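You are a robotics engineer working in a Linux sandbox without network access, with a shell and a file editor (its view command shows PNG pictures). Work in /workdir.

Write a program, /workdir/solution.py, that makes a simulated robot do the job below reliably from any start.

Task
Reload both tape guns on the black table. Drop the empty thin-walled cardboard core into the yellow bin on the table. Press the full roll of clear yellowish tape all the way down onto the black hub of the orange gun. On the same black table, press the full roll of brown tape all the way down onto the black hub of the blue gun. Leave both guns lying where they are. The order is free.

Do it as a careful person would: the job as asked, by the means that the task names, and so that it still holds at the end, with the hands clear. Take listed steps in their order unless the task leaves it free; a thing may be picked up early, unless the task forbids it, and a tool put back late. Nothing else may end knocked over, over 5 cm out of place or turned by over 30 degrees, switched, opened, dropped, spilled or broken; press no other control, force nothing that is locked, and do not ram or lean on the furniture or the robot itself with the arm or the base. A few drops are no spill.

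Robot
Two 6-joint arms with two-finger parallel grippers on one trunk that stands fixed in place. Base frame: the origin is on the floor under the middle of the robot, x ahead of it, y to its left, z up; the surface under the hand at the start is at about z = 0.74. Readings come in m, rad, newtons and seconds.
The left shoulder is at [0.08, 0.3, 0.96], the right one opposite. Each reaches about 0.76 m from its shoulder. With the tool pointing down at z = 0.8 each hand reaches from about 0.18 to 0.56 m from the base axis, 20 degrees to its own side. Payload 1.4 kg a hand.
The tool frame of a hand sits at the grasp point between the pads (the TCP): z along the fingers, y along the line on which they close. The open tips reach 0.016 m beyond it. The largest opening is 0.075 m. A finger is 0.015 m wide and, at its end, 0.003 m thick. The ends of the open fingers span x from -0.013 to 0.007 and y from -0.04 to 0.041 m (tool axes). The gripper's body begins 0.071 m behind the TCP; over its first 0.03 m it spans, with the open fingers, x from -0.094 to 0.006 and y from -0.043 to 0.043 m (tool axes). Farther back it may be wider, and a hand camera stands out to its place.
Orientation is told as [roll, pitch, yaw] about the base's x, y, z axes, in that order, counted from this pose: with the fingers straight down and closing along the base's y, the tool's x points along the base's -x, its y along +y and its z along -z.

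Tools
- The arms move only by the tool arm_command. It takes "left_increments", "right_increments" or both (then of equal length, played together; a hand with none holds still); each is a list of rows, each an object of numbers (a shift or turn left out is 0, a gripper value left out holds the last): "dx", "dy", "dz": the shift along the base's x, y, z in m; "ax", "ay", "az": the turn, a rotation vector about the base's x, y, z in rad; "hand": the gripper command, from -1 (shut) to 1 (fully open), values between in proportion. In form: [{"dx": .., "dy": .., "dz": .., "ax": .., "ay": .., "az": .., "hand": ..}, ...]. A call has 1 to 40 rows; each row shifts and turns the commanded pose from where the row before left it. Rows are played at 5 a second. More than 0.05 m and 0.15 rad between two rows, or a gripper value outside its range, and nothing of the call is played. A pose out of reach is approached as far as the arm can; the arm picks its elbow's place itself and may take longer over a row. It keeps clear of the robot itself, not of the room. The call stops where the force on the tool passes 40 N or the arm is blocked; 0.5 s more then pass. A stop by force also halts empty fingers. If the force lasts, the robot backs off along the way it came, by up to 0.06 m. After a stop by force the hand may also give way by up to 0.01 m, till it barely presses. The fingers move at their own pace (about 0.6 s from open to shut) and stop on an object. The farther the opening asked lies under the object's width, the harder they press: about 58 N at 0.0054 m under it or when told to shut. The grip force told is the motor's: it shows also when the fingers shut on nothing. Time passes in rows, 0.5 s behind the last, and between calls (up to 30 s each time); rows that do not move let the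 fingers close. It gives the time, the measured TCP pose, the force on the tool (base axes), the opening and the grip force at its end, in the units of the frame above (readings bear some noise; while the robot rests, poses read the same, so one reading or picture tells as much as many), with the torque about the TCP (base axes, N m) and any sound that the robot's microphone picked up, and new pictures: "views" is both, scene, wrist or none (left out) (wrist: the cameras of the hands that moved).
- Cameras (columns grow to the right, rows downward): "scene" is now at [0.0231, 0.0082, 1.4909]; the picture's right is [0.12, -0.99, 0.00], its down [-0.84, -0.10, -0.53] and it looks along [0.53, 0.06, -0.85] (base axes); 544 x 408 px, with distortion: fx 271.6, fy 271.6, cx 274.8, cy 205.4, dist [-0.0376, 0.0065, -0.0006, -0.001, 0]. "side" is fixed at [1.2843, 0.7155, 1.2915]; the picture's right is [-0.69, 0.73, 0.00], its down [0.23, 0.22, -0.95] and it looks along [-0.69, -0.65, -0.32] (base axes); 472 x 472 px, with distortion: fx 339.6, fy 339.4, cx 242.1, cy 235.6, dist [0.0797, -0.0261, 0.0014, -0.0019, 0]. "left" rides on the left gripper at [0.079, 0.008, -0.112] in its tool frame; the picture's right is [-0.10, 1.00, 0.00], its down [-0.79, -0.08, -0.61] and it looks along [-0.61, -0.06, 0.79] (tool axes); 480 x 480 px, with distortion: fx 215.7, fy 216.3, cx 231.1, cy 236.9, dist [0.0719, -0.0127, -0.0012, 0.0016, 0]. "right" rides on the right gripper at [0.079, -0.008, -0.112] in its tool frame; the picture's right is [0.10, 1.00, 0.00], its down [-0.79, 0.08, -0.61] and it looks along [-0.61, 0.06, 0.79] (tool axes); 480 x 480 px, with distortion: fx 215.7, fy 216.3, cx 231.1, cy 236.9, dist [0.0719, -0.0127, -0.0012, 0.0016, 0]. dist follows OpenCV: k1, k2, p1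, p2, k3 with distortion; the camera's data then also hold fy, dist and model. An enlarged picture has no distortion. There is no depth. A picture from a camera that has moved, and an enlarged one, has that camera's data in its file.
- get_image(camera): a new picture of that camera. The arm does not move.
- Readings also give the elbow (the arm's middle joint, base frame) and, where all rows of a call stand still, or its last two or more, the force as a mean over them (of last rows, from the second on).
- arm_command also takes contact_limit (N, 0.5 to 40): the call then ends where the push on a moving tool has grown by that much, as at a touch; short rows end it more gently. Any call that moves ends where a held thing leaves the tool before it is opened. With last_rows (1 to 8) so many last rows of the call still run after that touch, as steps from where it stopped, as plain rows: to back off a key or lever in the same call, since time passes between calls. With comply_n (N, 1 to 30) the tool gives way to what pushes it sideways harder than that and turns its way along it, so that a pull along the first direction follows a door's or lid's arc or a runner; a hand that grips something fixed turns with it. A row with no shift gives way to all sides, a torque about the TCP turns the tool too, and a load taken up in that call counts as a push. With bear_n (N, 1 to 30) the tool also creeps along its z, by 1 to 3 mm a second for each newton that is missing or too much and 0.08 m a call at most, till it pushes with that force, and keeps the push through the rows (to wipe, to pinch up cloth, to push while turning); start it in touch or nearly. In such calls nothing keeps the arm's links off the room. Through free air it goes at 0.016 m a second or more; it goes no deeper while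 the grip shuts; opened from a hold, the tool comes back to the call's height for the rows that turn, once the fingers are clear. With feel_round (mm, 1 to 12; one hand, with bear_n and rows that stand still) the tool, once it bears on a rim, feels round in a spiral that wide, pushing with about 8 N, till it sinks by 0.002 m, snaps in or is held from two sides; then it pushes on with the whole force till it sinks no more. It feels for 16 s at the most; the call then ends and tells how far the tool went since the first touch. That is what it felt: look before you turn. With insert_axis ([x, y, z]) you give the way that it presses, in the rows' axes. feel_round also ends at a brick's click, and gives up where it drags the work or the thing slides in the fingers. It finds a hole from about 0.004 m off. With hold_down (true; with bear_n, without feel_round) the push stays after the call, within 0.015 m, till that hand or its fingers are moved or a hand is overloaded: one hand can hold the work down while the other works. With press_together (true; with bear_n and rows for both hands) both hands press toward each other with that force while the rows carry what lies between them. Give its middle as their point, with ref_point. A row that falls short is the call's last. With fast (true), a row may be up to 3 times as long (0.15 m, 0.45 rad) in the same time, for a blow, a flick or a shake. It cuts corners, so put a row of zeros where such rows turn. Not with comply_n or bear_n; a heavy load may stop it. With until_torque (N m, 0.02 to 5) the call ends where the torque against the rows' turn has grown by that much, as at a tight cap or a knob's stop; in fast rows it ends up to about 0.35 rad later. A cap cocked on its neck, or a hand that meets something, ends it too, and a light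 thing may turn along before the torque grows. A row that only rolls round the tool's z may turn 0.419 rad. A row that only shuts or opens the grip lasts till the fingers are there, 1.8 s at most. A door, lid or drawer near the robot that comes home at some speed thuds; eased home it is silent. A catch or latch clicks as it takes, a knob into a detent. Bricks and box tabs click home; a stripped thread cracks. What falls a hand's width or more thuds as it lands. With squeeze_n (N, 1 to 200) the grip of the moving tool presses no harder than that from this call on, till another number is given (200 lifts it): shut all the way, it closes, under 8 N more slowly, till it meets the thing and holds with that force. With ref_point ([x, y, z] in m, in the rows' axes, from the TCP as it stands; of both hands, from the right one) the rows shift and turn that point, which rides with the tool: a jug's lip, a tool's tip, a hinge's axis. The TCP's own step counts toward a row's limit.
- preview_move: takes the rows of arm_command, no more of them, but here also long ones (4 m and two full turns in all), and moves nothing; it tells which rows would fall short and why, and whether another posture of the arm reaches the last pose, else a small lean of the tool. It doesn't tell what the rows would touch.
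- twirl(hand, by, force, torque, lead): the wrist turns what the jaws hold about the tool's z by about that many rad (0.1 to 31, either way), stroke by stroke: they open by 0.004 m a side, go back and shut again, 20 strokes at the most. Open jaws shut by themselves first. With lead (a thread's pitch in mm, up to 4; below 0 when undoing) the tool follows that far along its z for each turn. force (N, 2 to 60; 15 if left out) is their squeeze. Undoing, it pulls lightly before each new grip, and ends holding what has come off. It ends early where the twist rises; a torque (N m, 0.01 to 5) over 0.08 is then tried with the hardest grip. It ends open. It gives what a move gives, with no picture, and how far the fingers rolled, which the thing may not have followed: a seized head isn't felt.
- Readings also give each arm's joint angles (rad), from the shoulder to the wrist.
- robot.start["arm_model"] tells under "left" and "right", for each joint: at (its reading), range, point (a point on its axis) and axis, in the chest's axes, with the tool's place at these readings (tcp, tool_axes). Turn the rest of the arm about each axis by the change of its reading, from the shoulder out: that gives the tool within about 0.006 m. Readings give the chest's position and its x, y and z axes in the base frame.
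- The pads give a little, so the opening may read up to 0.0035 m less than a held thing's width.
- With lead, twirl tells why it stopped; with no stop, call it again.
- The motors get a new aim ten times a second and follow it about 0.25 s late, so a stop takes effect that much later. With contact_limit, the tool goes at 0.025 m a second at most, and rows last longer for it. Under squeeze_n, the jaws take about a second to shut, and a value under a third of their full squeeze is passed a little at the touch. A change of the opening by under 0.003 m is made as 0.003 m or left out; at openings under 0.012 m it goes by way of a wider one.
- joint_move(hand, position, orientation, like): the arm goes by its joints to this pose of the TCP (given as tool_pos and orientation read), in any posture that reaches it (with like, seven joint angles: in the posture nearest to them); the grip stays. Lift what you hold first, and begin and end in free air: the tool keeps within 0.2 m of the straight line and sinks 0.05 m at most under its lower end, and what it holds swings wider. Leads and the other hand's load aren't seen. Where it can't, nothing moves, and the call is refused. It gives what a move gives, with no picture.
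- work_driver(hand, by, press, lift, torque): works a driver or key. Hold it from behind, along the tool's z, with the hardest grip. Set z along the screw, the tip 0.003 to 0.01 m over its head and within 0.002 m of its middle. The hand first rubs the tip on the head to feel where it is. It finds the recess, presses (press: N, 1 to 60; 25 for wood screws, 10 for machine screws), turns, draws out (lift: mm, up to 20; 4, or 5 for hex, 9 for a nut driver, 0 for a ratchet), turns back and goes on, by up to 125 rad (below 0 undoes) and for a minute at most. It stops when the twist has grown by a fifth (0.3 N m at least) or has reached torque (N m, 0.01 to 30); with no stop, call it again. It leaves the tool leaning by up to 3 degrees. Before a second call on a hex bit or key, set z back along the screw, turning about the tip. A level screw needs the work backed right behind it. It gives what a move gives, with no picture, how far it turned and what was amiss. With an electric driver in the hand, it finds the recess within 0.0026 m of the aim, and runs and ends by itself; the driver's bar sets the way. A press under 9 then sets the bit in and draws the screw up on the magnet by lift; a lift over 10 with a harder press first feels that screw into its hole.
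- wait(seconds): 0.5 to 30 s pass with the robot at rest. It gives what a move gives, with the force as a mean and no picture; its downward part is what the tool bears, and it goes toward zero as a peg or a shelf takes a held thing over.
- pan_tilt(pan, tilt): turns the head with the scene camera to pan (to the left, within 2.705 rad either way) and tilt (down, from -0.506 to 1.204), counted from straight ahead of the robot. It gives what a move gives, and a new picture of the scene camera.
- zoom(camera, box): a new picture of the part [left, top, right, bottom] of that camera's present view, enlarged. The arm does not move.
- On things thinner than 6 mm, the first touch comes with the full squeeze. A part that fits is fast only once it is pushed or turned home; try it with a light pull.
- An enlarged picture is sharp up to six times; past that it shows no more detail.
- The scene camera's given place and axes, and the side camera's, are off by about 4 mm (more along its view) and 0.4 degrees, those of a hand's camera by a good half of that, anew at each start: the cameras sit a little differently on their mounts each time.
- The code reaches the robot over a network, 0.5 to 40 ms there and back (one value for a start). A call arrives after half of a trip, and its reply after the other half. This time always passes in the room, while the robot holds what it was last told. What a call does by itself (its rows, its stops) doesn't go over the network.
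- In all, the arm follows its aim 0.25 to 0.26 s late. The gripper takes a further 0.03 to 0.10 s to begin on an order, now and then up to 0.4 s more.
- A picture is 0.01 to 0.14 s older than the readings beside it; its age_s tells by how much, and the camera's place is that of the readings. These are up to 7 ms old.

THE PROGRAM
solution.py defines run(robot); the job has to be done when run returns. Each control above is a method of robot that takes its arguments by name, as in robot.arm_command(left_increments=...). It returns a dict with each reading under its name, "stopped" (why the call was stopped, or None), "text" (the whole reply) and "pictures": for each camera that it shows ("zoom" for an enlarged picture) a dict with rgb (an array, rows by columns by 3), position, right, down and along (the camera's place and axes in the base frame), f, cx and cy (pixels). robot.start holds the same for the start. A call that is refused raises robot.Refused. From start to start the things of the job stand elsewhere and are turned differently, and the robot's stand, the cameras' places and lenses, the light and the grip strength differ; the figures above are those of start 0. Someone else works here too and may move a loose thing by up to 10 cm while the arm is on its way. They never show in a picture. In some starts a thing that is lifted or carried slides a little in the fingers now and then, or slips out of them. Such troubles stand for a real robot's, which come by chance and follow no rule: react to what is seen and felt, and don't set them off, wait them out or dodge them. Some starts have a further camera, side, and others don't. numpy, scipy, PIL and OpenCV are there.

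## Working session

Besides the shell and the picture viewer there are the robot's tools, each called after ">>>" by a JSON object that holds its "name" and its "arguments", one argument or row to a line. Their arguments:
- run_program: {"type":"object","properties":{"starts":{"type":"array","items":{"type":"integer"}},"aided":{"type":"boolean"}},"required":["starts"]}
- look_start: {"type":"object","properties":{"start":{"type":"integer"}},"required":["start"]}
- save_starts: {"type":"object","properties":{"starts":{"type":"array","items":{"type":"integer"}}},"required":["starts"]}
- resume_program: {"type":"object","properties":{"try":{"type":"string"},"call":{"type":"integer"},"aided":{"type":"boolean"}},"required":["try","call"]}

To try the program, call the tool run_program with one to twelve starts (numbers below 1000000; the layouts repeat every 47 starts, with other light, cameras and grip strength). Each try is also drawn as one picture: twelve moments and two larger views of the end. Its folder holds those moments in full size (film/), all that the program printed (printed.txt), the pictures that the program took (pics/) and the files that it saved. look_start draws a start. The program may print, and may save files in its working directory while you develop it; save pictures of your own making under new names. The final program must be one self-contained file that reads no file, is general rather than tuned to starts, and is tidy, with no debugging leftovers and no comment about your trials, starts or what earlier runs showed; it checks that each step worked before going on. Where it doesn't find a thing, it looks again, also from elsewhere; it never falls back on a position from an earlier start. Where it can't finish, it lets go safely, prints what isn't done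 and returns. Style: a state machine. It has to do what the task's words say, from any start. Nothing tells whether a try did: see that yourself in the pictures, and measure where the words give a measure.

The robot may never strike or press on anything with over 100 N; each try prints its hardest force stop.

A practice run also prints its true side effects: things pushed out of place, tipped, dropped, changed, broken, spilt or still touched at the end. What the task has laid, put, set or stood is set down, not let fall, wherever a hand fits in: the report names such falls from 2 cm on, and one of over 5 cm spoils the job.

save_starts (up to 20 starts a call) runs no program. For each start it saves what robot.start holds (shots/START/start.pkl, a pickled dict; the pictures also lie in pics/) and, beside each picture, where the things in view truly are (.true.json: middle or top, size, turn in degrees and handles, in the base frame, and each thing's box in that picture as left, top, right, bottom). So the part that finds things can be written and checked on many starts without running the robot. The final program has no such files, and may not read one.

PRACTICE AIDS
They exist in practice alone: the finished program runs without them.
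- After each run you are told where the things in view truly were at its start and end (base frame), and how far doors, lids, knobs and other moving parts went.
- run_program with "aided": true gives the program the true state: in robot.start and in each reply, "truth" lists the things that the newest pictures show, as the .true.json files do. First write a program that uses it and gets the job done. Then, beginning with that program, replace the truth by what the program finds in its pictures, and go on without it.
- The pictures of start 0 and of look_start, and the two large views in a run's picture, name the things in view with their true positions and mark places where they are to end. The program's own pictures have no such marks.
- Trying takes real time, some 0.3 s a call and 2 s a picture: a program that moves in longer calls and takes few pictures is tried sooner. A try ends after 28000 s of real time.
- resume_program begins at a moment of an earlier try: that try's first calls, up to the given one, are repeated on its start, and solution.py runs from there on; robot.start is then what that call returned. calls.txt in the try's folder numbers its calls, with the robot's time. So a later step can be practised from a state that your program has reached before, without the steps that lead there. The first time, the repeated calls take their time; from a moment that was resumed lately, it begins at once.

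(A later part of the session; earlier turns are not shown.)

```bash
cd /workdir && ls && cat build.py && cat src/a_base.py
```

```text
build.py
cal.py
camerr.pkl
dev.py
exp_head.py
jerr.py
kin.py
mont.py
pics
runs
shots
solution.py
src
start0
t_geo.py
t_plan.py
t_plate.py
t_rim.py
t_scale.py
t_things.py
tab.py
v
import glob,sys
s=''.join(open(f).read() for f in sorted(glob.glob('/workdir/src/[a-y]_*.py')))
if len(sys.argv)>1: s+=open(sys.argv[1]).read()
open('/workdir/solution.py','w').write(s)
"""Reload two tape guns and drop the spent core into the bin.

The head camera finds the things and guides each roll onto its hub; the hand cameras
guide the grasps. Every tube is taken by its wall. The job runs as a state machine that
surveys the table after each step and picks the next one from what it sees.
"""
from dataclasses import dataclass, field

import cv2
import numpy as np
from scipy.ndimage import map_coordinates, maximum_filter
from scipy.optimize import least_squares, minimize
from scipy.spatial.transform import Rotation, Slerp

# Sizes of the things, in metres.
TABLE = 0.740
TUBE_HEIGHT = 0.072
BORE = 0.0384
CARD = 0.0421
RADIUS = {"core": CARD, "clear": 0.058, "brown": 0.056}
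SEAT = 0.0063
HUB_TOP = 0.072
KNOB_TOP = 0.0893
BIN_SIZE = np.array([0.235, 0.150, 0.125])
GUN_OF = {"clear": "orange", "brown": "blue"}

# Openings of the gripper: the widest, and the play beside a wall when taking it and letting it go.
OPEN = 0.075
GRASP_PLAY = 0.026
RELEASE_PLAY = 0.016
DROP_OPENING = 0.03

# The least scores at which a knob and the bin count as found.
KNOB_MATCH = 0.58
BIN_MATCH = 0.95

UP = np.array([0.0, 0.0, 1.0])
FINGERS_DOWN = np.diag([-1.0, 1.0, -1.0])


# ---------------------------------------------------------------- geometry

def unit(v):
    return v / np.maximum(np.linalg.norm(v, axis=-1, keepdims=True), 1e-12)


def turn(vector):
    return Rotation.from_rotvec(vector).as_matrix()


def turn_vector(matrix):
    return Rotation.from_matrix(matrix).as_rotvec()


def turn_onto(a, b):
    """The smallest rotation that takes the unit vector a to b."""
    return turn(unit(np.cross(a, b)) * angle_between(a, b))


def angle_between(a, b):
    return float(np.arctan2(np.linalg.norm(np.cross(a, b)), a @ b))


def flat(v):
    return np.asarray(v) * [1.0, 1.0, 0.0]


def gap_xy(a, b):
    return float(np.linalg.norm(flat(a - b)))


def heading(angle):
    angle = np.asarray(angle, float)
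    return np.stack([np.cos(angle), np.sin(angle), np.zeros_like(angle)], -1)


def bearing(v):
    return float(np.arctan2(v[1], v[0]))


def spokes(normal, count):
    """Unit vectors evenly spread round a normal."""
    return heading(np.arange(count) * 2 * np.pi / count) @ turn_onto(UP, normal).T


def grid(*axes):
    return np.stack(np.meshgrid(*axes, indexing="ij"), -1)


def span(half, step):
    count = int(round(half / step))
    return np.arange(-count, count + 1) * step


def peaks(score, apart, count):
    """Indices of the highest local maxima of an array."""
    found = np.argwhere((score == maximum_filter(score, apart)) & (score > 0))
    return [tuple(i) for i in sorted(found, key=lambda i: -score[tuple(i)])[:count]]
```

```bash
cd /workdir && cat src/b_vision.py src/c_things.py
```

```text
# ---------------------------------------------------------------- seeing

class View:
    """A picture together with its camera."""

    def __init__(self, picture):
        self.rgb = np.asarray(picture["rgb"], np.float32)
        self.white = self.rgb.min(axis=2)
        self.size = np.array(self.white.shape[::-1])
        self.position = np.array(picture["position"], float)
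        axes = np.array([picture["right"], picture["down"], picture["along"]], float).T
        self.axes = Rotation.from_matrix(axes).as_matrix()
        self.focal = np.array([picture["f"], picture.get("fy", picture["f"])], float)
        self.middle = np.array([picture["cx"], picture["cy"]], float)
        self.dist = np.array(picture.get("dist", np.zeros(5)), float)

    def project(self, points):
        local = (np.asarray(points, float) - self.position) @ self.axes
        depth = np.maximum(local[..., 2], 1e-3)
        x, y = (np.clip(local[..., i] / depth, -1.8, 1.8) for i in (0, 1))
        k1, k2, p1, p2, k3 = self.dist
        r = x * x + y * y
        gain = 1 + r * (k1 + r * (k2 + r * k3))
        bent = np.stack([x * gain + 2 * p1 * x * y + p2 * (r + 2 * x * x),
                         y * gain + p1 * (r + 2 * y * y) + 2 * p2 * x * y], -1)
        return bent * self.focal + self.middle

    def shows(self, points, margin=0):
        pixels = self.project(points)
        return ((pixels >= margin) & (pixels <= self.size - 1 - margin)).all(-1)

    def pixel_size(self, point):
        return float((point - self.position) @ self.axes[:, 2] / self.focal[0])

    def at_pixels(self, image, pixels, mode="nearest"):
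        return map_coordinates(image, [pixels[..., 1], pixels[..., 0]], order=1, mode=mode)

    def sample(self, image, points):
        return self.at_pixels(image, self.project(points), "constant")

    def colours(self, points):
        pixels = self.project(points)
        return np.stack([self.at_pixels(self.rgb[..., i], pixels, "constant") for i in range(3)], -1)

    def slide_to_height(self, point, z):
        """The point at height z that lies on the same line of sight."""
        ray = point - self.position
        return self.position + ray * (z - self.position[2]) / ray[2]


def blur(image, sigma):
    return cv2.GaussianBlur(image, (0, 0), sigma)


@dataclass
class Rim:
    """The bright cardboard circle at a tube's end; support is the share of it that was seen."""
    centre: np.ndarray
    normal: np.ndarray
    support: float = 1.0

    @property
    def tilt(self):
        return angle_between(self.normal, UP)

    @property
    def foot(self):
        return self.centre - TUBE_HEIGHT * self.normal


def ridge_image(view, sigma):
    """Thin bright lines, relative to their surroundings."""
    wide = blur(view.white, 3 * sigma)
    return np.clip((blur(view.white, sigma) - wide) / (wide + 20), -0.3, 0.3)


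def rim_guesses(view, places, normal, sigma, apart, count):
    """Those of a grid of places round which a rim-sized bright circle shows best."""
    ridge = ridge_image(view, sigma)
    circle = (BORE + CARD) / 2 * spokes(normal, 32)
    score = sum(view.sample(ridge, places + offset) for offset in circle) / len(circle)
    return [places[i] for i in peaks(score, apart, count)]


def rim_edges(view, centre, normal, reach):
    """Where the bright band crosses the normals of a supposed rim, within reach pixels."""
    out = spokes(normal, 90)
    inner, outer = view.project(centre + BORE * out), view.project(centre + CARD * out)
    middle = (inner + outer) / 2
    along = np.roll(middle, -1, 0) - np.roll(middle, 1, 0)
    across = unit(along[:, ::-1] * [1, -1])
    width = ((outer - inner) * across).sum(1)
    across *= np.sign(width)[:, None]
    half = np.maximum(abs(width) / 2, 1.0)[:, None]
    shifts = span(reach, 0.25)

    def profile(offset):
        return view.at_pixels(view.white, middle[:, None] + across[:, None] * (shifts + offset)[..., None])

    rise = profile(0.9 - half) - profile(-0.9 - half)
    fall = profile(half - 0.9) - profile(half + 0.9)
    band = np.sqrt(np.maximum(rise, 0) * np.maximum(fall, 0))
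    rows, best = np.arange(len(band)), band.argmax(1)
    seen = (best > 0) & (best < len(shifts) - 1)
    best = np.clip(best, 1, len(shifts) - 2)
    before, top, after = (band[rows, best + i] for i in (-1, 0, 1))
    seen &= top > 5 + 0.07 * profile(0 * half)[rows, best]
    shift = shifts[best] + 0.125 * (before - after) / np.minimum(before - 2 * top + after, -1e-6)
    return seen, middle + across * shift[:, None], across


def refine_rim(view, centre, normal, lean):
    """Fit a rim's place and tilt; lean is how far its tilt is expected to be off."""
    frame = turn_onto(UP, normal)
    out = spokes(normal, 90)
    band = (CARD - BORE) / view.pixel_size(centre)
    state = np.zeros(5)

    def pose(x):
        return centre + x[:3] * 0.01, turn(frame[:, :2] @ x[3:] * lean)

    for reach in (max(1.3 * band, 5), max(0.8 * band, 3.5), 3, 2):
        place, tilt = pose(state)
        seen, pixels, across = rim_edges(view, place, tilt @ normal, reach)
        if seen.sum() < 20:
            return None

        def misses(x):
            place, tilt = pose(x)
            points = place + (BORE + CARD) / 2 * out[seen] @ tilt.T
            return np.r_[((view.project(points) - pixels[seen]) * across[seen]).sum(1), 0.1 * x[:3], 0.3 * x[3:]]

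        fit = least_squares(misses, state, loss="cauchy", f_scale=reach / 6, max_nfev=20)
        state = fit.x
    place, tilt = pose(state)
    return Rim(place, tilt @ normal, float((abs(fit.fun[:-5]) < 0.6).sum() / len(out)))


def find_rim(view, centre, normal=UP, within=0.02, lean=0.1, least=0.4):
    """The best rim near a supposed one, or None."""
    sight = unit(centre - view.position)
    frame = turn_onto(UP, sight)
    depth = np.linalg.norm(centre - view.position)
    layers = span(within, 0.04 * depth)
    places = centre + grid(span(within, 0.0015), span(within, 0.0015), layers) @ frame.T
    sigma = max(0.0013 / view.pixel_size(centre), 1.0)
    best = None
    for guess in rim_guesses(view, places, normal, sigma, 3, 5):
        rim = refine_rim(view, guess, normal, lean)
        if rim and rim.support >= least and (best is None or rim.support > best.support):
            best = rim
            if best.support > 0.7:
                break
    return best


def tube_kind(view, rim):
    """Tell the tubes apart by what lies just outside the cardboard."""
    out = spokes(rim.normal, 48)
    card = np.median(view.colours(rim.centre + (BORE + CARD) / 2 * out), axis=0)
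    wound = view.colours(rim.centre + 0.049 * out) / np.maximum(card, 1)
    red, green, _ = np.median(wound, axis=0)
    if np.quantile(wound[:, 0], 0.35) < 0.36:
        return "core"
    return "brown" if red > 1.08 * green else "clear"


def paint(rgb, colour):
    """How much each pixel is of a gun's or the bin's colour, from 0 to 1."""
    red, green, blue = np.moveaxis(rgb, -1, 0)
    if colour == "orange":
        share = (red - 1.2 * green) / (red + 25) / 0.3
    elif colour == "blue":
        share = ((blue - red) / (blue + 40) - 0.25) / 0.25 * (green > 0.3 * blue)
    else:
        share = ((np.minimum(red, green) - blue) / (np.maximum(red, green) + 25) - 0.3) / 0.3
    return np.clip(share, 0, 1).astype(np.float32)


def gun_guesses(view, places, colour):
    step = abs(places[1, 0, 0] - places[0, 0, 0])
    colours = view.colours(places)
    bright = np.clip(colours.max(-1) / 150, 0, 1)
    score = blur(paint(colours, colour) * bright, 0.04 / step)
    return [places[i] for i in peaks(score - 0.01, int(0.12 / step), 3)]


def knob_pattern(lean, step):
    """A hub's top as seen on the plane of its knob; lean is the shift per unit of depth."""
    xy = grid(span(0.045, step), span(0.045, step))

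    def disc(radius, depth):
        return np.linalg.norm(xy - lean * depth, axis=-1) < radius

    nut, washer = disc(0.0055, -0.002), disc(0.0078, 0.0)
    knob = np.any([disc(0.0113, depth) for depth in np.linspace(0, 0.011, 6)], axis=0)
    mask = (disc(0.026, 0.017) | disc(0.0135, 0.0)).astype(np.float32)
    colour = (knob & ~washer & ~nut).astype(np.float32)
    white = np.maximum(nut, 0.4 * washer).astype(np.float32)
    return blur(colour, 0.0007 / step), blur(white, 0.0007 / step), mask


def find_knob(view, around, within, colour):
    """The middle of a hub's knob on the level of `around`, and how well it matches."""
    step = 0.0005 if within < 0.05 else 0.001
    sight = view.position - around
    pattern, white, mask = knob_pattern(sight[:2] / sight[2], step)
    offsets = span(within + 0.045, step)
    places = around + grid(offsets, offsets, [0.0])[:, :, 0]
    colours = view.colours(places)

    def match(image, template):
        image = image + 0.02 * (np.indices(image.shape).sum(0) % 2).astype(np.float32)
        return np.nan_to_num(cv2.matchTemplate(image, template, cv2.TM_CCOEFF_NORMED, mask=mask))

    score = (match(paint(colours, colour), pattern) + match(colours.min(-1) / 255, white)) / 2
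    row, column = np.unravel_index(score.argmax(), score.shape)
    return places[row + len(mask) // 2, column + len(mask) // 2], float(score.max())


def gun_heading(view, hub, colour):
    """Which way a gun lies: the turn that best lays its painted parts on its colour."""
    handle = [(x, 0.27 * x - 0.027 + side, 0.055) for x in np.linspace(0.11, 0.2, 7) for side in (-0.013, 0.013)]
    head = [(x, y, 0.082) for x in (0.025, 0.035, 0.06, 0.07) for y in (-0.092, -0.108)]
    plate = [(x, y, 0.003) for x in (0.03, 0.05) for y in (-0.05, -0.07)]
    parts = np.array(handle + head + plate)
    painted = blur(paint(view.rgb, colour), 0.004 / view.pixel_size(hub))
    angles = np.radians(np.arange(0.0, 360.0, 2.0))
    return max(angles, key=lambda a: view.sample(painted, hub + parts @ turn(a * UP).T).mean())


def bin_outline():
    """Corners of the bin in its own frame: x runs from its low end to its high end."""
    length, width, height = BIN_SIZE / [2, 2, 1]
    side = [(-length, 1.0, height), (length, 1.0, height), (length, 0.94, 0.0),
            (-length + 0.028, 0.94, 0.0), (-length + 0.012, 0.97, 0.068)]
    corners = np.array([(x, sign * y * width, z) for sign in (1, -1) for x, y, z in side])
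    edges = [(i + k, (i + 1) % 5 + k) for k in (0, 5) for i in range(5)] + [(i, i + 5) for i in (1, 2, 3, 4)]
    return corners, np.array(edges)


class BinFinder:
    """Scores poses (x, y, turn) of the bin against a picture."""

    def __init__(self, view, level):
        self.view, self.level = view, level
        self.yellow = paint(view.rgb, "yellow") * np.clip(view.rgb[..., 0] / 70, 0, 1)
        self.corners, self.edges = bin_outline()

    def placed(self, pose):
        return np.array([pose[0], pose[1], self.level]) + self.corners @ turn(pose[2] * UP).T

    def outline(self, pose):
        pixels = self.view.project(self.placed(pose)).astype(np.float32)
        return cv2.convexHull(pixels)[:, 0]

    def patch_score(self, pose):
        """Yellow within the outline, less what yellow lies just outside it."""
        hull = self.outline(pose)
        share = np.linspace(0.1, 0.9, 5)[:, None, None]
        border = (hull * share + np.roll(hull, -1, 0) * (1 - share)).reshape(-1, 2)
        weight = np.tile(np.linalg.norm(hull - np.roll(hull, -1, 0), axis=1), 5) + 1e-6
        middle = np.average(border, axis=0, weights=weight)
        levels = [np.average(self.view.at_pixels(self.yellow, middle + (border - middle) * k, "constant"), weights=weight)
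                  for k in (0.4, 0.75, 0.93, 1.08, 1.2)]
        return float(np.mean(levels[:3]) - np.mean(levels[3:]))

    def edge_score(self, pose, image, reach):
        """The share of the bin's visible edges that the picture shows."""
        ends = self.view.project(self.placed(pose))[self.edges]
        sight = (self.view.position - [pose[0], pose[1], self.level]) @ turn(pose[2] * UP)
        left, right = sight[1] > 0.075, sight[1] < -0.075
        high, low = sight[0] > 0.117, sight[0] < -0.117
        visible = np.array([1, left or high, left, left or low, 1, 1, right or high, right, right or low, 1,
                            1, high, low, not high or left or right], float)
        along = ends[:, 1] - ends[:, 0]
        across = unit(along[:, ::-1] * [1, -1]) * reach
        points = ends[:, None, 0] + along[:, None] * np.linspace(0.06, 0.94, 14)[:, None]
        step = sum(abs(self.view.at_pixels(c, points + across[:, None]) - self.view.at_pixels(c, points - across[:, None]))
                   for c in image)
        return float(np.average(np.tanh(step / 0.25).mean(1), weights=visible * np.linalg.norm(along, axis=1) + 1e-6))

    def guesses(self, places):
        step = abs(places[1, 0, 0] - places[0, 0, 0])
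        yellow = self.view.sample(self.yellow, places)
        score = blur(yellow, 0.05 / step) - 0.8 * blur(yellow, 0.13 / step)
        return [places[i] for i in peaks(score, int(0.12 / step), 4)]

    def fit(self, around):
        """The best pose near a place, and its score."""
        def polish(score, pose, size):
            simplex = np.vstack([pose, pose + np.diag([size, size, 8 * size])])
            options = dict(initial_simplex=simplex, xatol=size / 15, fatol=1e-3, maxfev=90)
            result = minimize(lambda p: -score(p), pose, method="Nelder-Mead", options=options)
            return result.x, -result.fun

        pixel = self.view.pixel_size(around)
        logs = [np.log(self.view.rgb[..., i] + 25) for i in (0, 2)]
        coarse, fine = (max(size / pixel, 0.7) for size in (0.003, 0.001))
        images = {sigma: [blur(c, sigma) for c in logs] for sigma in (coarse, fine)}
        rough = [polish(self.patch_score, np.array([around[0], around[1], a]), 0.03) for a in np.arange(8) * np.pi / 4]
        best = None
        for pose, _ in sorted(rough, key=lambda item: -item[1])[:4]:
            for sigma, size in ((coarse, 0.008), (fine, 0.003)):
                pose, score = polish(lambda p: self.edge_score(p, images[sigma], 1.5 * sigma) + self.patch_score(p), pose, size)
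            if best is None or score > best[1]:
                best = pose, score
        return best
```

```bash
cd /workdir && cat src/d_arm.py src/e_world.py
```

```text
# ---------------------------------------------------------------- the arms

class Setback(Exception):
    """A step did not go as planned."""


def tool_axes(yaw, pitch):
    """Tool axes for fingers that close level and lean forward by pitch along a heading."""
    yaw, pitch = np.broadcast_arrays(yaw, pitch)
    ahead, cos, sin = heading(yaw), np.cos(pitch)[..., None], np.sin(pitch)[..., None]
    return np.stack([-cos * ahead - sin * UP, np.cross(UP, ahead), sin * ahead - cos * UP], -1)


def apply(axes, vector):
    return (axes @ np.asarray(vector)[..., None])[..., 0]


class Linkage:
    """Closed-form kinematics of an arm, in the angles swing, shoulder, elbow, bend, lean, roll."""

    def __init__(self, model, chest):
        joints = [0, 1, 3, 4, 5, 6]
        point = np.array(model["point"])[joints] + chest
        axis = unit(np.array(model["axis"])[joints])
        tcp, axes = np.array(model["tcp"]) + chest, np.array(model["tool_axes"]).T
        wrist = point[5] + axis[5] * ((point[4] - point[5]) @ axis[5])
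        self.base = np.array([point[0, 0], point[0, 1], point[1, 2]])
        self.offset = gap_xy(point[1], point[0])
        self.upper, self.fore, self.link = np.linalg.norm(np.diff([*point[1:4], wrist], axis=0), axis=1)
        self.wrist = (wrist - tcp) @ axes
        now = self.angles(tcp, axes)
        sense = []
        for i in range(6):
            nudge = turn(0.01 * axis[i])
            sense.append(np.sign(self.angles(point[i] + nudge @ (tcp - point[i]), nudge @ axes)[i] - now[i]))
        ranges = np.array(model["range"])[joints] - np.array(model["at"])[joints, None]
        self.low, self.high = np.sort(now[:, None] + np.array(sense)[:, None] * ranges, axis=1).T
        self.low[2] = max(self.low[2], 0.2)

    def angles(self, position, axes):
        wrist = position + apply(axes, self.wrist) - self.base
        swing = np.arctan2(wrist[..., 1], wrist[..., 0])
        ahead, fingers = heading(swing), axes[..., 2]
        pitch = np.arctan2((fingers * ahead).sum(-1), -fingers[..., 2])
        lean = np.arcsin(np.clip((fingers * np.cross(UP, ahead)).sum(-1), -1, 1))
        out = np.hypot(wrist[..., 0], wrist[..., 1]) - self.offset - self.link * np.sin(pitch)
        rise = wrist[..., 2] + self.link * np.cos(pitch)
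        cosine = (out ** 2 + rise ** 2 - self.upper ** 2 - self.fore ** 2) / (2 * self.upper * self.fore)
        elbow = np.arccos(np.clip(cosine, -1, 1)) - np.maximum(cosine - 1, 0)
        shoulder = np.arctan2(out, rise) - np.arctan2(self.fore * np.sin(elbow), self.upper + self.fore * np.cos(elbow))
        back = tool_axes(swing, pitch)[..., 0]
        roll = np.arctan2((axes[..., 0] * np.cross(fingers, back)).sum(-1), (axes[..., 0] * back).sum(-1))
        return np.stack([swing, shoulder, elbow, np.pi - pitch - shoulder - elbow, lean, roll], -1)

    def joints(self, angles):
        """Places of the shoulder, the elbow, the forearm's end and the wrist."""
        ahead = heading(angles[..., 0])
        slopes = np.cumsum(angles[..., 1:4], -1)[..., None]
        links = np.array([self.upper, self.fore, self.link])[:, None] * (np.sin(slopes) * ahead[..., None, :] + np.cos(slopes) * UP)
        shoulder = (self.base + self.offset * ahead)[..., None, :]
        return np.concatenate([shoulder, shoulder + np.cumsum(links, -2)], -2)

    def pose(self, angles):
        level = tool_axes(angles[..., 0], np.pi - angles[..., 1:4].sum(-1))
        axes = level @ Rotation.from_euler("XZ", angles[..., 4:] * [-1, 1]).as_matrix()
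        return self.joints(angles)[..., 3, :] - apply(axes, self.wrist), axes

    def slack(self, position, axes):
        """How far the joint nearest to its end is from it; below zero the pose is out of reach."""
        angles = self.angles(position, axes)
        return np.minimum(angles - self.low, self.high - angles).min(-1)


@dataclass
class Load:
    """A tube in the fingers: its rim's centre and normal in the tool's axes."""
    kind: str
    centre: np.ndarray
    normal: np.ndarray

    def rim(self, position, axes):
        return Rim(position + apply(axes, self.centre), apply(axes, self.normal))

    def balls(self):
        out, size = spokes(self.normal, 12), 0.012
        rings = [self.centre - depth * self.normal + (RADIUS[self.kind] - size) * out for depth in (size, TUBE_HEIGHT - size)]
        rings.append(self.centre - (TUBE_HEIGHT - size) * self.normal + 0.02 * out[::3])
        return np.pad(np.concatenate(rings), ((0, 0), (0, 1)), constant_values=size)


def hand_balls(opening):
    """Balls (x, y, z, radius) that fill the gripper and its camera, in the tool's axes."""
    finger = [(0.003, 0.002, 0.012, 0.004), (-0.006, 0.002, 0.012, 0.004), (0.001, 0.004, -0.006, 0.006),
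              (-0.014, 0.003, -0.006, 0.005), (-0.001, 0.008, -0.026, 0.009), (-0.024, 0.006, -0.026, 0.008),
              (-0.004, 0.012, -0.047, 0.012), (-0.04, 0.01, -0.047, 0.012), (-0.006, 0.016, -0.068, 0.014),
              (-0.045, 0.014, -0.068, 0.014), (-0.084, 0.008, -0.068, 0.011)]
    fingers = [(x, side * (opening / 2 + y), z, r) for side in (1, -1) for x, y, z, r in finger]
    body = [(x, y, -0.09, 0.022) for x in (-0.015, -0.045, -0.075) for y in (-0.024, 0.024)]
    wrist = [(-0.044, 0, -0.13, 0.034), (-0.044, 0, -0.17, 0.04)]
    camera = [(0.02, 0, -0.126, 0.01), (0.05, 0, -0.124, 0.01), (0.085, 0, -0.12, 0.026)]
    return np.array(fingers + body + wrist + camera)


class Arm:
    """One arm: what it was last told, what it reads, and its moves."""

    def __init__(self, link, name):
        self.link, self.name = link, name
        self.linkage = Linkage(link.reply["arm_model"][name], np.array(link.reply["chest position"]))
        self.load = None
        self.opening = OPEN
        self.told = self.pose
        self.lead = np.zeros(6)
        outward = np.sign(self.linkage.base[1]) * 1.45
        self.rest = flat(self.linkage.base) + 0.26 * heading(outward) + (TABLE + 0.235) * UP, tool_axes(outward, 0.0)

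    @property
    def pose(self):
        reply = self.link.reply
        axes = Rotation.from_euler("xyz", reply[self.name + "_orientation"]).as_matrix() @ FINGERS_DOWN
        return np.array(reply[self.name + "_tool_pos"], float), axes

    @property
    def gap(self):
        return self.link.reply[self.name + "_finger_gap"]

    def balls(self, position, axes, opening, load=None):
        """The hand, and what it holds, as balls in the base frame."""
        local = hand_balls(opening) if load is None else np.vstack([hand_balls(opening), load.balls()])
        return position[..., None, :] + local[:, :3] @ np.swapaxes(axes, -1, -2), local[:, 3]

    def play(self, poses, opening=None, still=0):
        """Send the tool through the poses, a row each, then stand for some rows."""
        rows, (position, axes) = [], self.told
        for next_position, next_axes in poses:
            step = np.r_[next_position - position, turn_vector(next_axes @ axes.T)]
            parts = int(max(np.linalg.norm(step[:3]) / 0.049, np.linalg.norm(step[3:]) / 0.148)) + 1
            rows += [dict(zip(("dx", "dy", "dz", "ax", "ay", "az"), map(float, step / parts))) for _ in range(parts)]
            position, axes = next_position, next_axes
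        rows += [{"dx": 0.0} for _ in range(still)]
        if opening is not None:
            rows[0]["hand"] = float(np.clip(2 * opening / OPEN - 1, -1, 1))
            self.opening = opening
        for first in range(0, len(rows), 40):
            reply = self.link.call("arm_command", **{self.name + "_increments": rows[first:first + 40]})
            if reply["stopped"] or "as far as the arm can" in reply["text"]:
                self.told, self.lead = self.pose, np.zeros(6)
                raise Setback(f"the {self.name} arm stopped: {reply['stopped'] or 'out of reach'}")
        self.told = position, axes

    def line(self, position, axes, pace=0.02, opening=None, still=1):
        """Tell the tool a straight way to a pose."""
        start, start_axes = self.told
        spin = turn_vector(axes @ start_axes.T)
        count = int(max(np.linalg.norm(position - start) / pace, np.linalg.norm(spin) / 0.08)) + 1
        shares = np.arange(1, count + 1) / count
        self.play([(start + (position - start) * s, turn(spin * s) @ start_axes) for s in shares], opening, still)

    def steer(self, position, axes, pace=0.012):
        """Move to a pose, leading the soft joints by what they fell short the last time."""
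        self.line(position + self.lead[:3], turn(self.lead[3:]) @ axes, pace)
        reached, reached_axes = self.pose
        miss = np.r_[position - reached, turn_vector(axes @ reached_axes.T)]
        limit = np.repeat([0.022, 0.08], 3)
        self.lead = np.clip(self.lead + miss, -limit, limit)
        return miss

    def grip(self, opening):
        self.play([], opening, still=4)


class Link:
    """The robot, with its newest readings."""

    def __init__(self, robot):
        self.robot, self.reply = robot, robot.start

    def call(self, name, **arguments):
        try:
            reply = getattr(self.robot, name)(**arguments)
        except self.robot.Refused as refusal:
            raise Setback(f"{name} was refused: {refusal}") from refusal
        if "left_tool_pos" in reply:
            self.reply = reply
        return reply


# ---------------------------------------------------------------- the table

# Upright blocks (x0, y0, x1, y1, radius, height) in a gun's frame, whose origin is its hub.
HUB_BLOCKS = [(0, 0, 0, 0, 0.04, HUB_TOP), (0, 0, 0, 0, 0.012, 0.097)]
GUN_BLOCKS = [(0.086, 0.003, 0.086, -0.053, 0.006, 0.079), (0.035, -0.1, 0.062, -0.099, 0.021, 0.084),
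              (0.08, -0.088, 0.1, -0.068, 0.006, 0.08), (0.1, -0.068, 0.118, -0.075, 0.004, 0.08),
              (0.02, -0.114, -0.025, -0.122, 0.003, 0.08), (0.105, -0.002, 0.198, 0.026, 0.021, 0.058)]
# The robot's own plate, arm feet and mast, in the base frame.
ROBOT_BLOCKS = [(0.06, -0.34, 0.06, 0.34, 0.107, 0.853), (0.147, -0.425, 0.147, 0.425, 0.02, 0.853),
                (0.06, 0.3, 0.06, 0.3, 0.055, 1.0), (0.06, -0.3, 0.06, -0.3, 0.055, 1.0), (0, 0, 0, 0, 0.05, 1.6)]


@dataclass
class Placed:
    """Where a gun's hub or the bin's middle stands on the table, and which way it lies."""
    foot: np.ndarray
    heading: float

    def to_base(self, points):
        return self.foot + np.asarray(points, float) @ turn(self.heading * UP).T

    def to_own(self, points):
        return (points - self.foot) @ turn(self.heading * UP)

    def blocks(self, own):
        return [(*self.to_base([x0, y0, 0])[:2], *self.to_base([x1, y1, 0])[:2], radius, TABLE + height)
                for x0, y0, x1, y1, radius, height in own]


@dataclass
class World:
    """What was last seen of the things."""
    tubes: dict = field(default_factory=dict)
    guns: dict = field(default_factory=dict)
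    bin: Placed = None

    def blocks(self, without=()):
        blocks = list(ROBOT_BLOCKS)
        for kind, rim in self.tubes.items():
            if kind not in without:
                top = rim.centre[2] + RADIUS[kind] * np.sin(rim.tilt)
                blocks.append((*rim.centre[:2], *rim.foot[:2], RADIUS[kind], top))
        for colour, gun in self.guns.items():
            blocks += gun.blocks(GUN_BLOCKS + ([] if colour in without else HUB_BLOCKS))
        if self.bin:
            x, y, height = BIN_SIZE / [2, 2, 1] - [0.003, 0.003, 0]
            corners = [(x, y), (-x, y), (-x, -y), (x, -y)]
            blocks += self.bin.blocks([(*corners[i - 1], *corners[i], 0.004, height) for i in range(4)])
        return np.array(blocks)

    def clearance(self, centres, radii, without=()):
        """The least distance from sets of balls to the table and what stands on it."""
        x, y, z = np.moveaxis(centres, -1, 0)
        least = z - TABLE
        for x0, y0, x1, y1, radius, top in self.blocks(without):
            dx, dy = x1 - x0, y1 - y0
            share = np.clip(((x - x0) * dx + (y - y0) * dy) / (dx * dx + dy * dy + 1e-12), 0, 1)
            beside, above = np.hypot(x - x0 - share * dx, y - y0 - share * dy) - radius, z - top
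            outside = np.hypot(np.maximum(beside, 0), np.maximum(above, 0))
            least = np.minimum(least, outside + np.minimum(np.maximum(beside, above), 0))
        return (least - radii).min(-1)

    def hub_under(self, rim):
        """The colour of the gun on whose hub a tube sits, if any."""
        return next((colour for colour, gun in self.guns.items() if gap_xy(rim.foot, gun.foot) < 0.02), None)


class Eyes:
    """The cameras. The head camera is levelled on the rims that stand on the table."""

    def __init__(self, link):
        self.link = link
        self.shift, self.twist = np.zeros(3), np.eye(3)
        self.levelled = False
        self.whole = None

    def corrected(self, picture):
        view = View(picture)
        view.position, view.axes = view.position + view.axes @ self.shift, view.axes @ self.twist
        return view

    def aim(self, pan, tilt):
        self.whole = self.corrected(self.link.call("pan_tilt", pan=float(pan), tilt=float(tilt))["pictures"]["scene"])
        return self.whole

    def overview(self):
        self.whole = self.corrected(self.link.call("get_image", camera="scene")["pictures"]["scene"])
        return self.whole

    def close_up(self, point, half):
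        """An enlarged head picture that shows at least `half` metres round a point."""
        size = self.whole.size
        box = size / size[1] * np.clip(half / self.whole.pixel_size(point), size[1] / 12, size[1] / 2)
        middle = np.clip(self.whole.project(point), box, size - box)
        corners = [int(round(v)) for v in np.r_[middle - box, middle + box]]
        return self.corrected(self.link.call("zoom", camera="scene", box=corners)["pictures"]["zoom"])

    def from_hand(self, arm):
        return View(self.link.call("get_image", camera=arm.name)["pictures"][arm.name])

    def level(self, rims):
        """Find the head camera's error in height and tilt from rims known to stand on the table."""
        view = self.whole

        def misses(x):
            tilt = turn(np.r_[x[1:], 0])
            heights = [view.position[2] + x[0] + (tilt @ (rim.centre - view.position))[2] - TABLE - TUBE_HEIGHT for rim in rims]
            leans = np.ravel([(tilt @ rim.normal)[:2] for rim in rims])
            return np.r_[np.array(heights) / 0.0007, leans / 0.0025, x / [0.006, 0.008, 0.008]]

        x = least_squares(misses, np.zeros(3), x_scale=0.005, loss="soft_l1").x
        tilt = turn(np.r_[x[1:], 0])
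        self.shift, self.twist = x[0] * view.axes[2], view.axes.T @ tilt @ view.axes
        for rim in rims:
            rim.centre, rim.normal = view.position + x[0] * UP + tilt @ (rim.centre - view.position), tilt @ rim.normal
        view.position, view.axes = view.position + x[0] * UP, tilt @ view.axes
        self.levelled = True

    @staticmethod
    def places(height, step):
        return grid(np.arange(0.15, 1.0, step), span(0.85, step), [TABLE + height])[:, :, 0]

    def find_tubes(self, wanted):
        found = {}
        for guess in rim_guesses(self.whole, self.places(TUBE_HEIGHT + 0.003, 0.0025), UP, 0.7, 15, len(RADIUS) + 3):
            if wanted <= set(found):
                break
            view = self.close_up(guess, 0.09)
            rim = find_rim(view, guess, within=0.025, least=0.6)
            if rim and abs(rim.centre[2] - TABLE - TUBE_HEIGHT - 0.03) < 0.06:
                found.setdefault(tube_kind(view, rim), rim)
        upright = [rim for rim in found.values() if rim.tilt < 0.04 and abs(rim.foot[2] - TABLE) < 0.02]
        if upright and not self.levelled:
            self.level(upright)
        return found

    def knob_near(self, foot, colour, within=0.03):
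        """A hub's foot from a close look at its knob, or None."""
        top = flat(foot) + (TABLE + KNOB_TOP) * UP
        view = self.close_up(top, within + 0.04)
        if within > 0.05:
            top, score = find_knob(view, top, within, colour)
            if score < KNOB_MATCH or not view.shows(top, 30):
                return None
            within = 0.006
        top, score = find_knob(view, top, within, colour)
        return top - KNOB_TOP * UP if score >= KNOB_MATCH else None

    def find_gun(self, colour, last=None):
        foot = self.knob_near(last.foot, colour) if last else None
        for guess in [] if foot is not None else gun_guesses(self.whole, self.places(0.05, 0.005), colour):
            foot = self.knob_near(guess, colour, 0.16)
            if foot is not None:
                break
        return None if foot is None else Placed(foot, gun_heading(self.whole, foot, colour))

    def find_bin(self):
        finder = BinFinder(self.whole, TABLE)
        for guess in finder.guesses(self.places(0.07, 0.005)):
            pose, score = finder.fit(guess)
            if score >= BIN_MATCH:
                return Placed(np.r_[pose[:2], TABLE], pose[2])
        return None
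```

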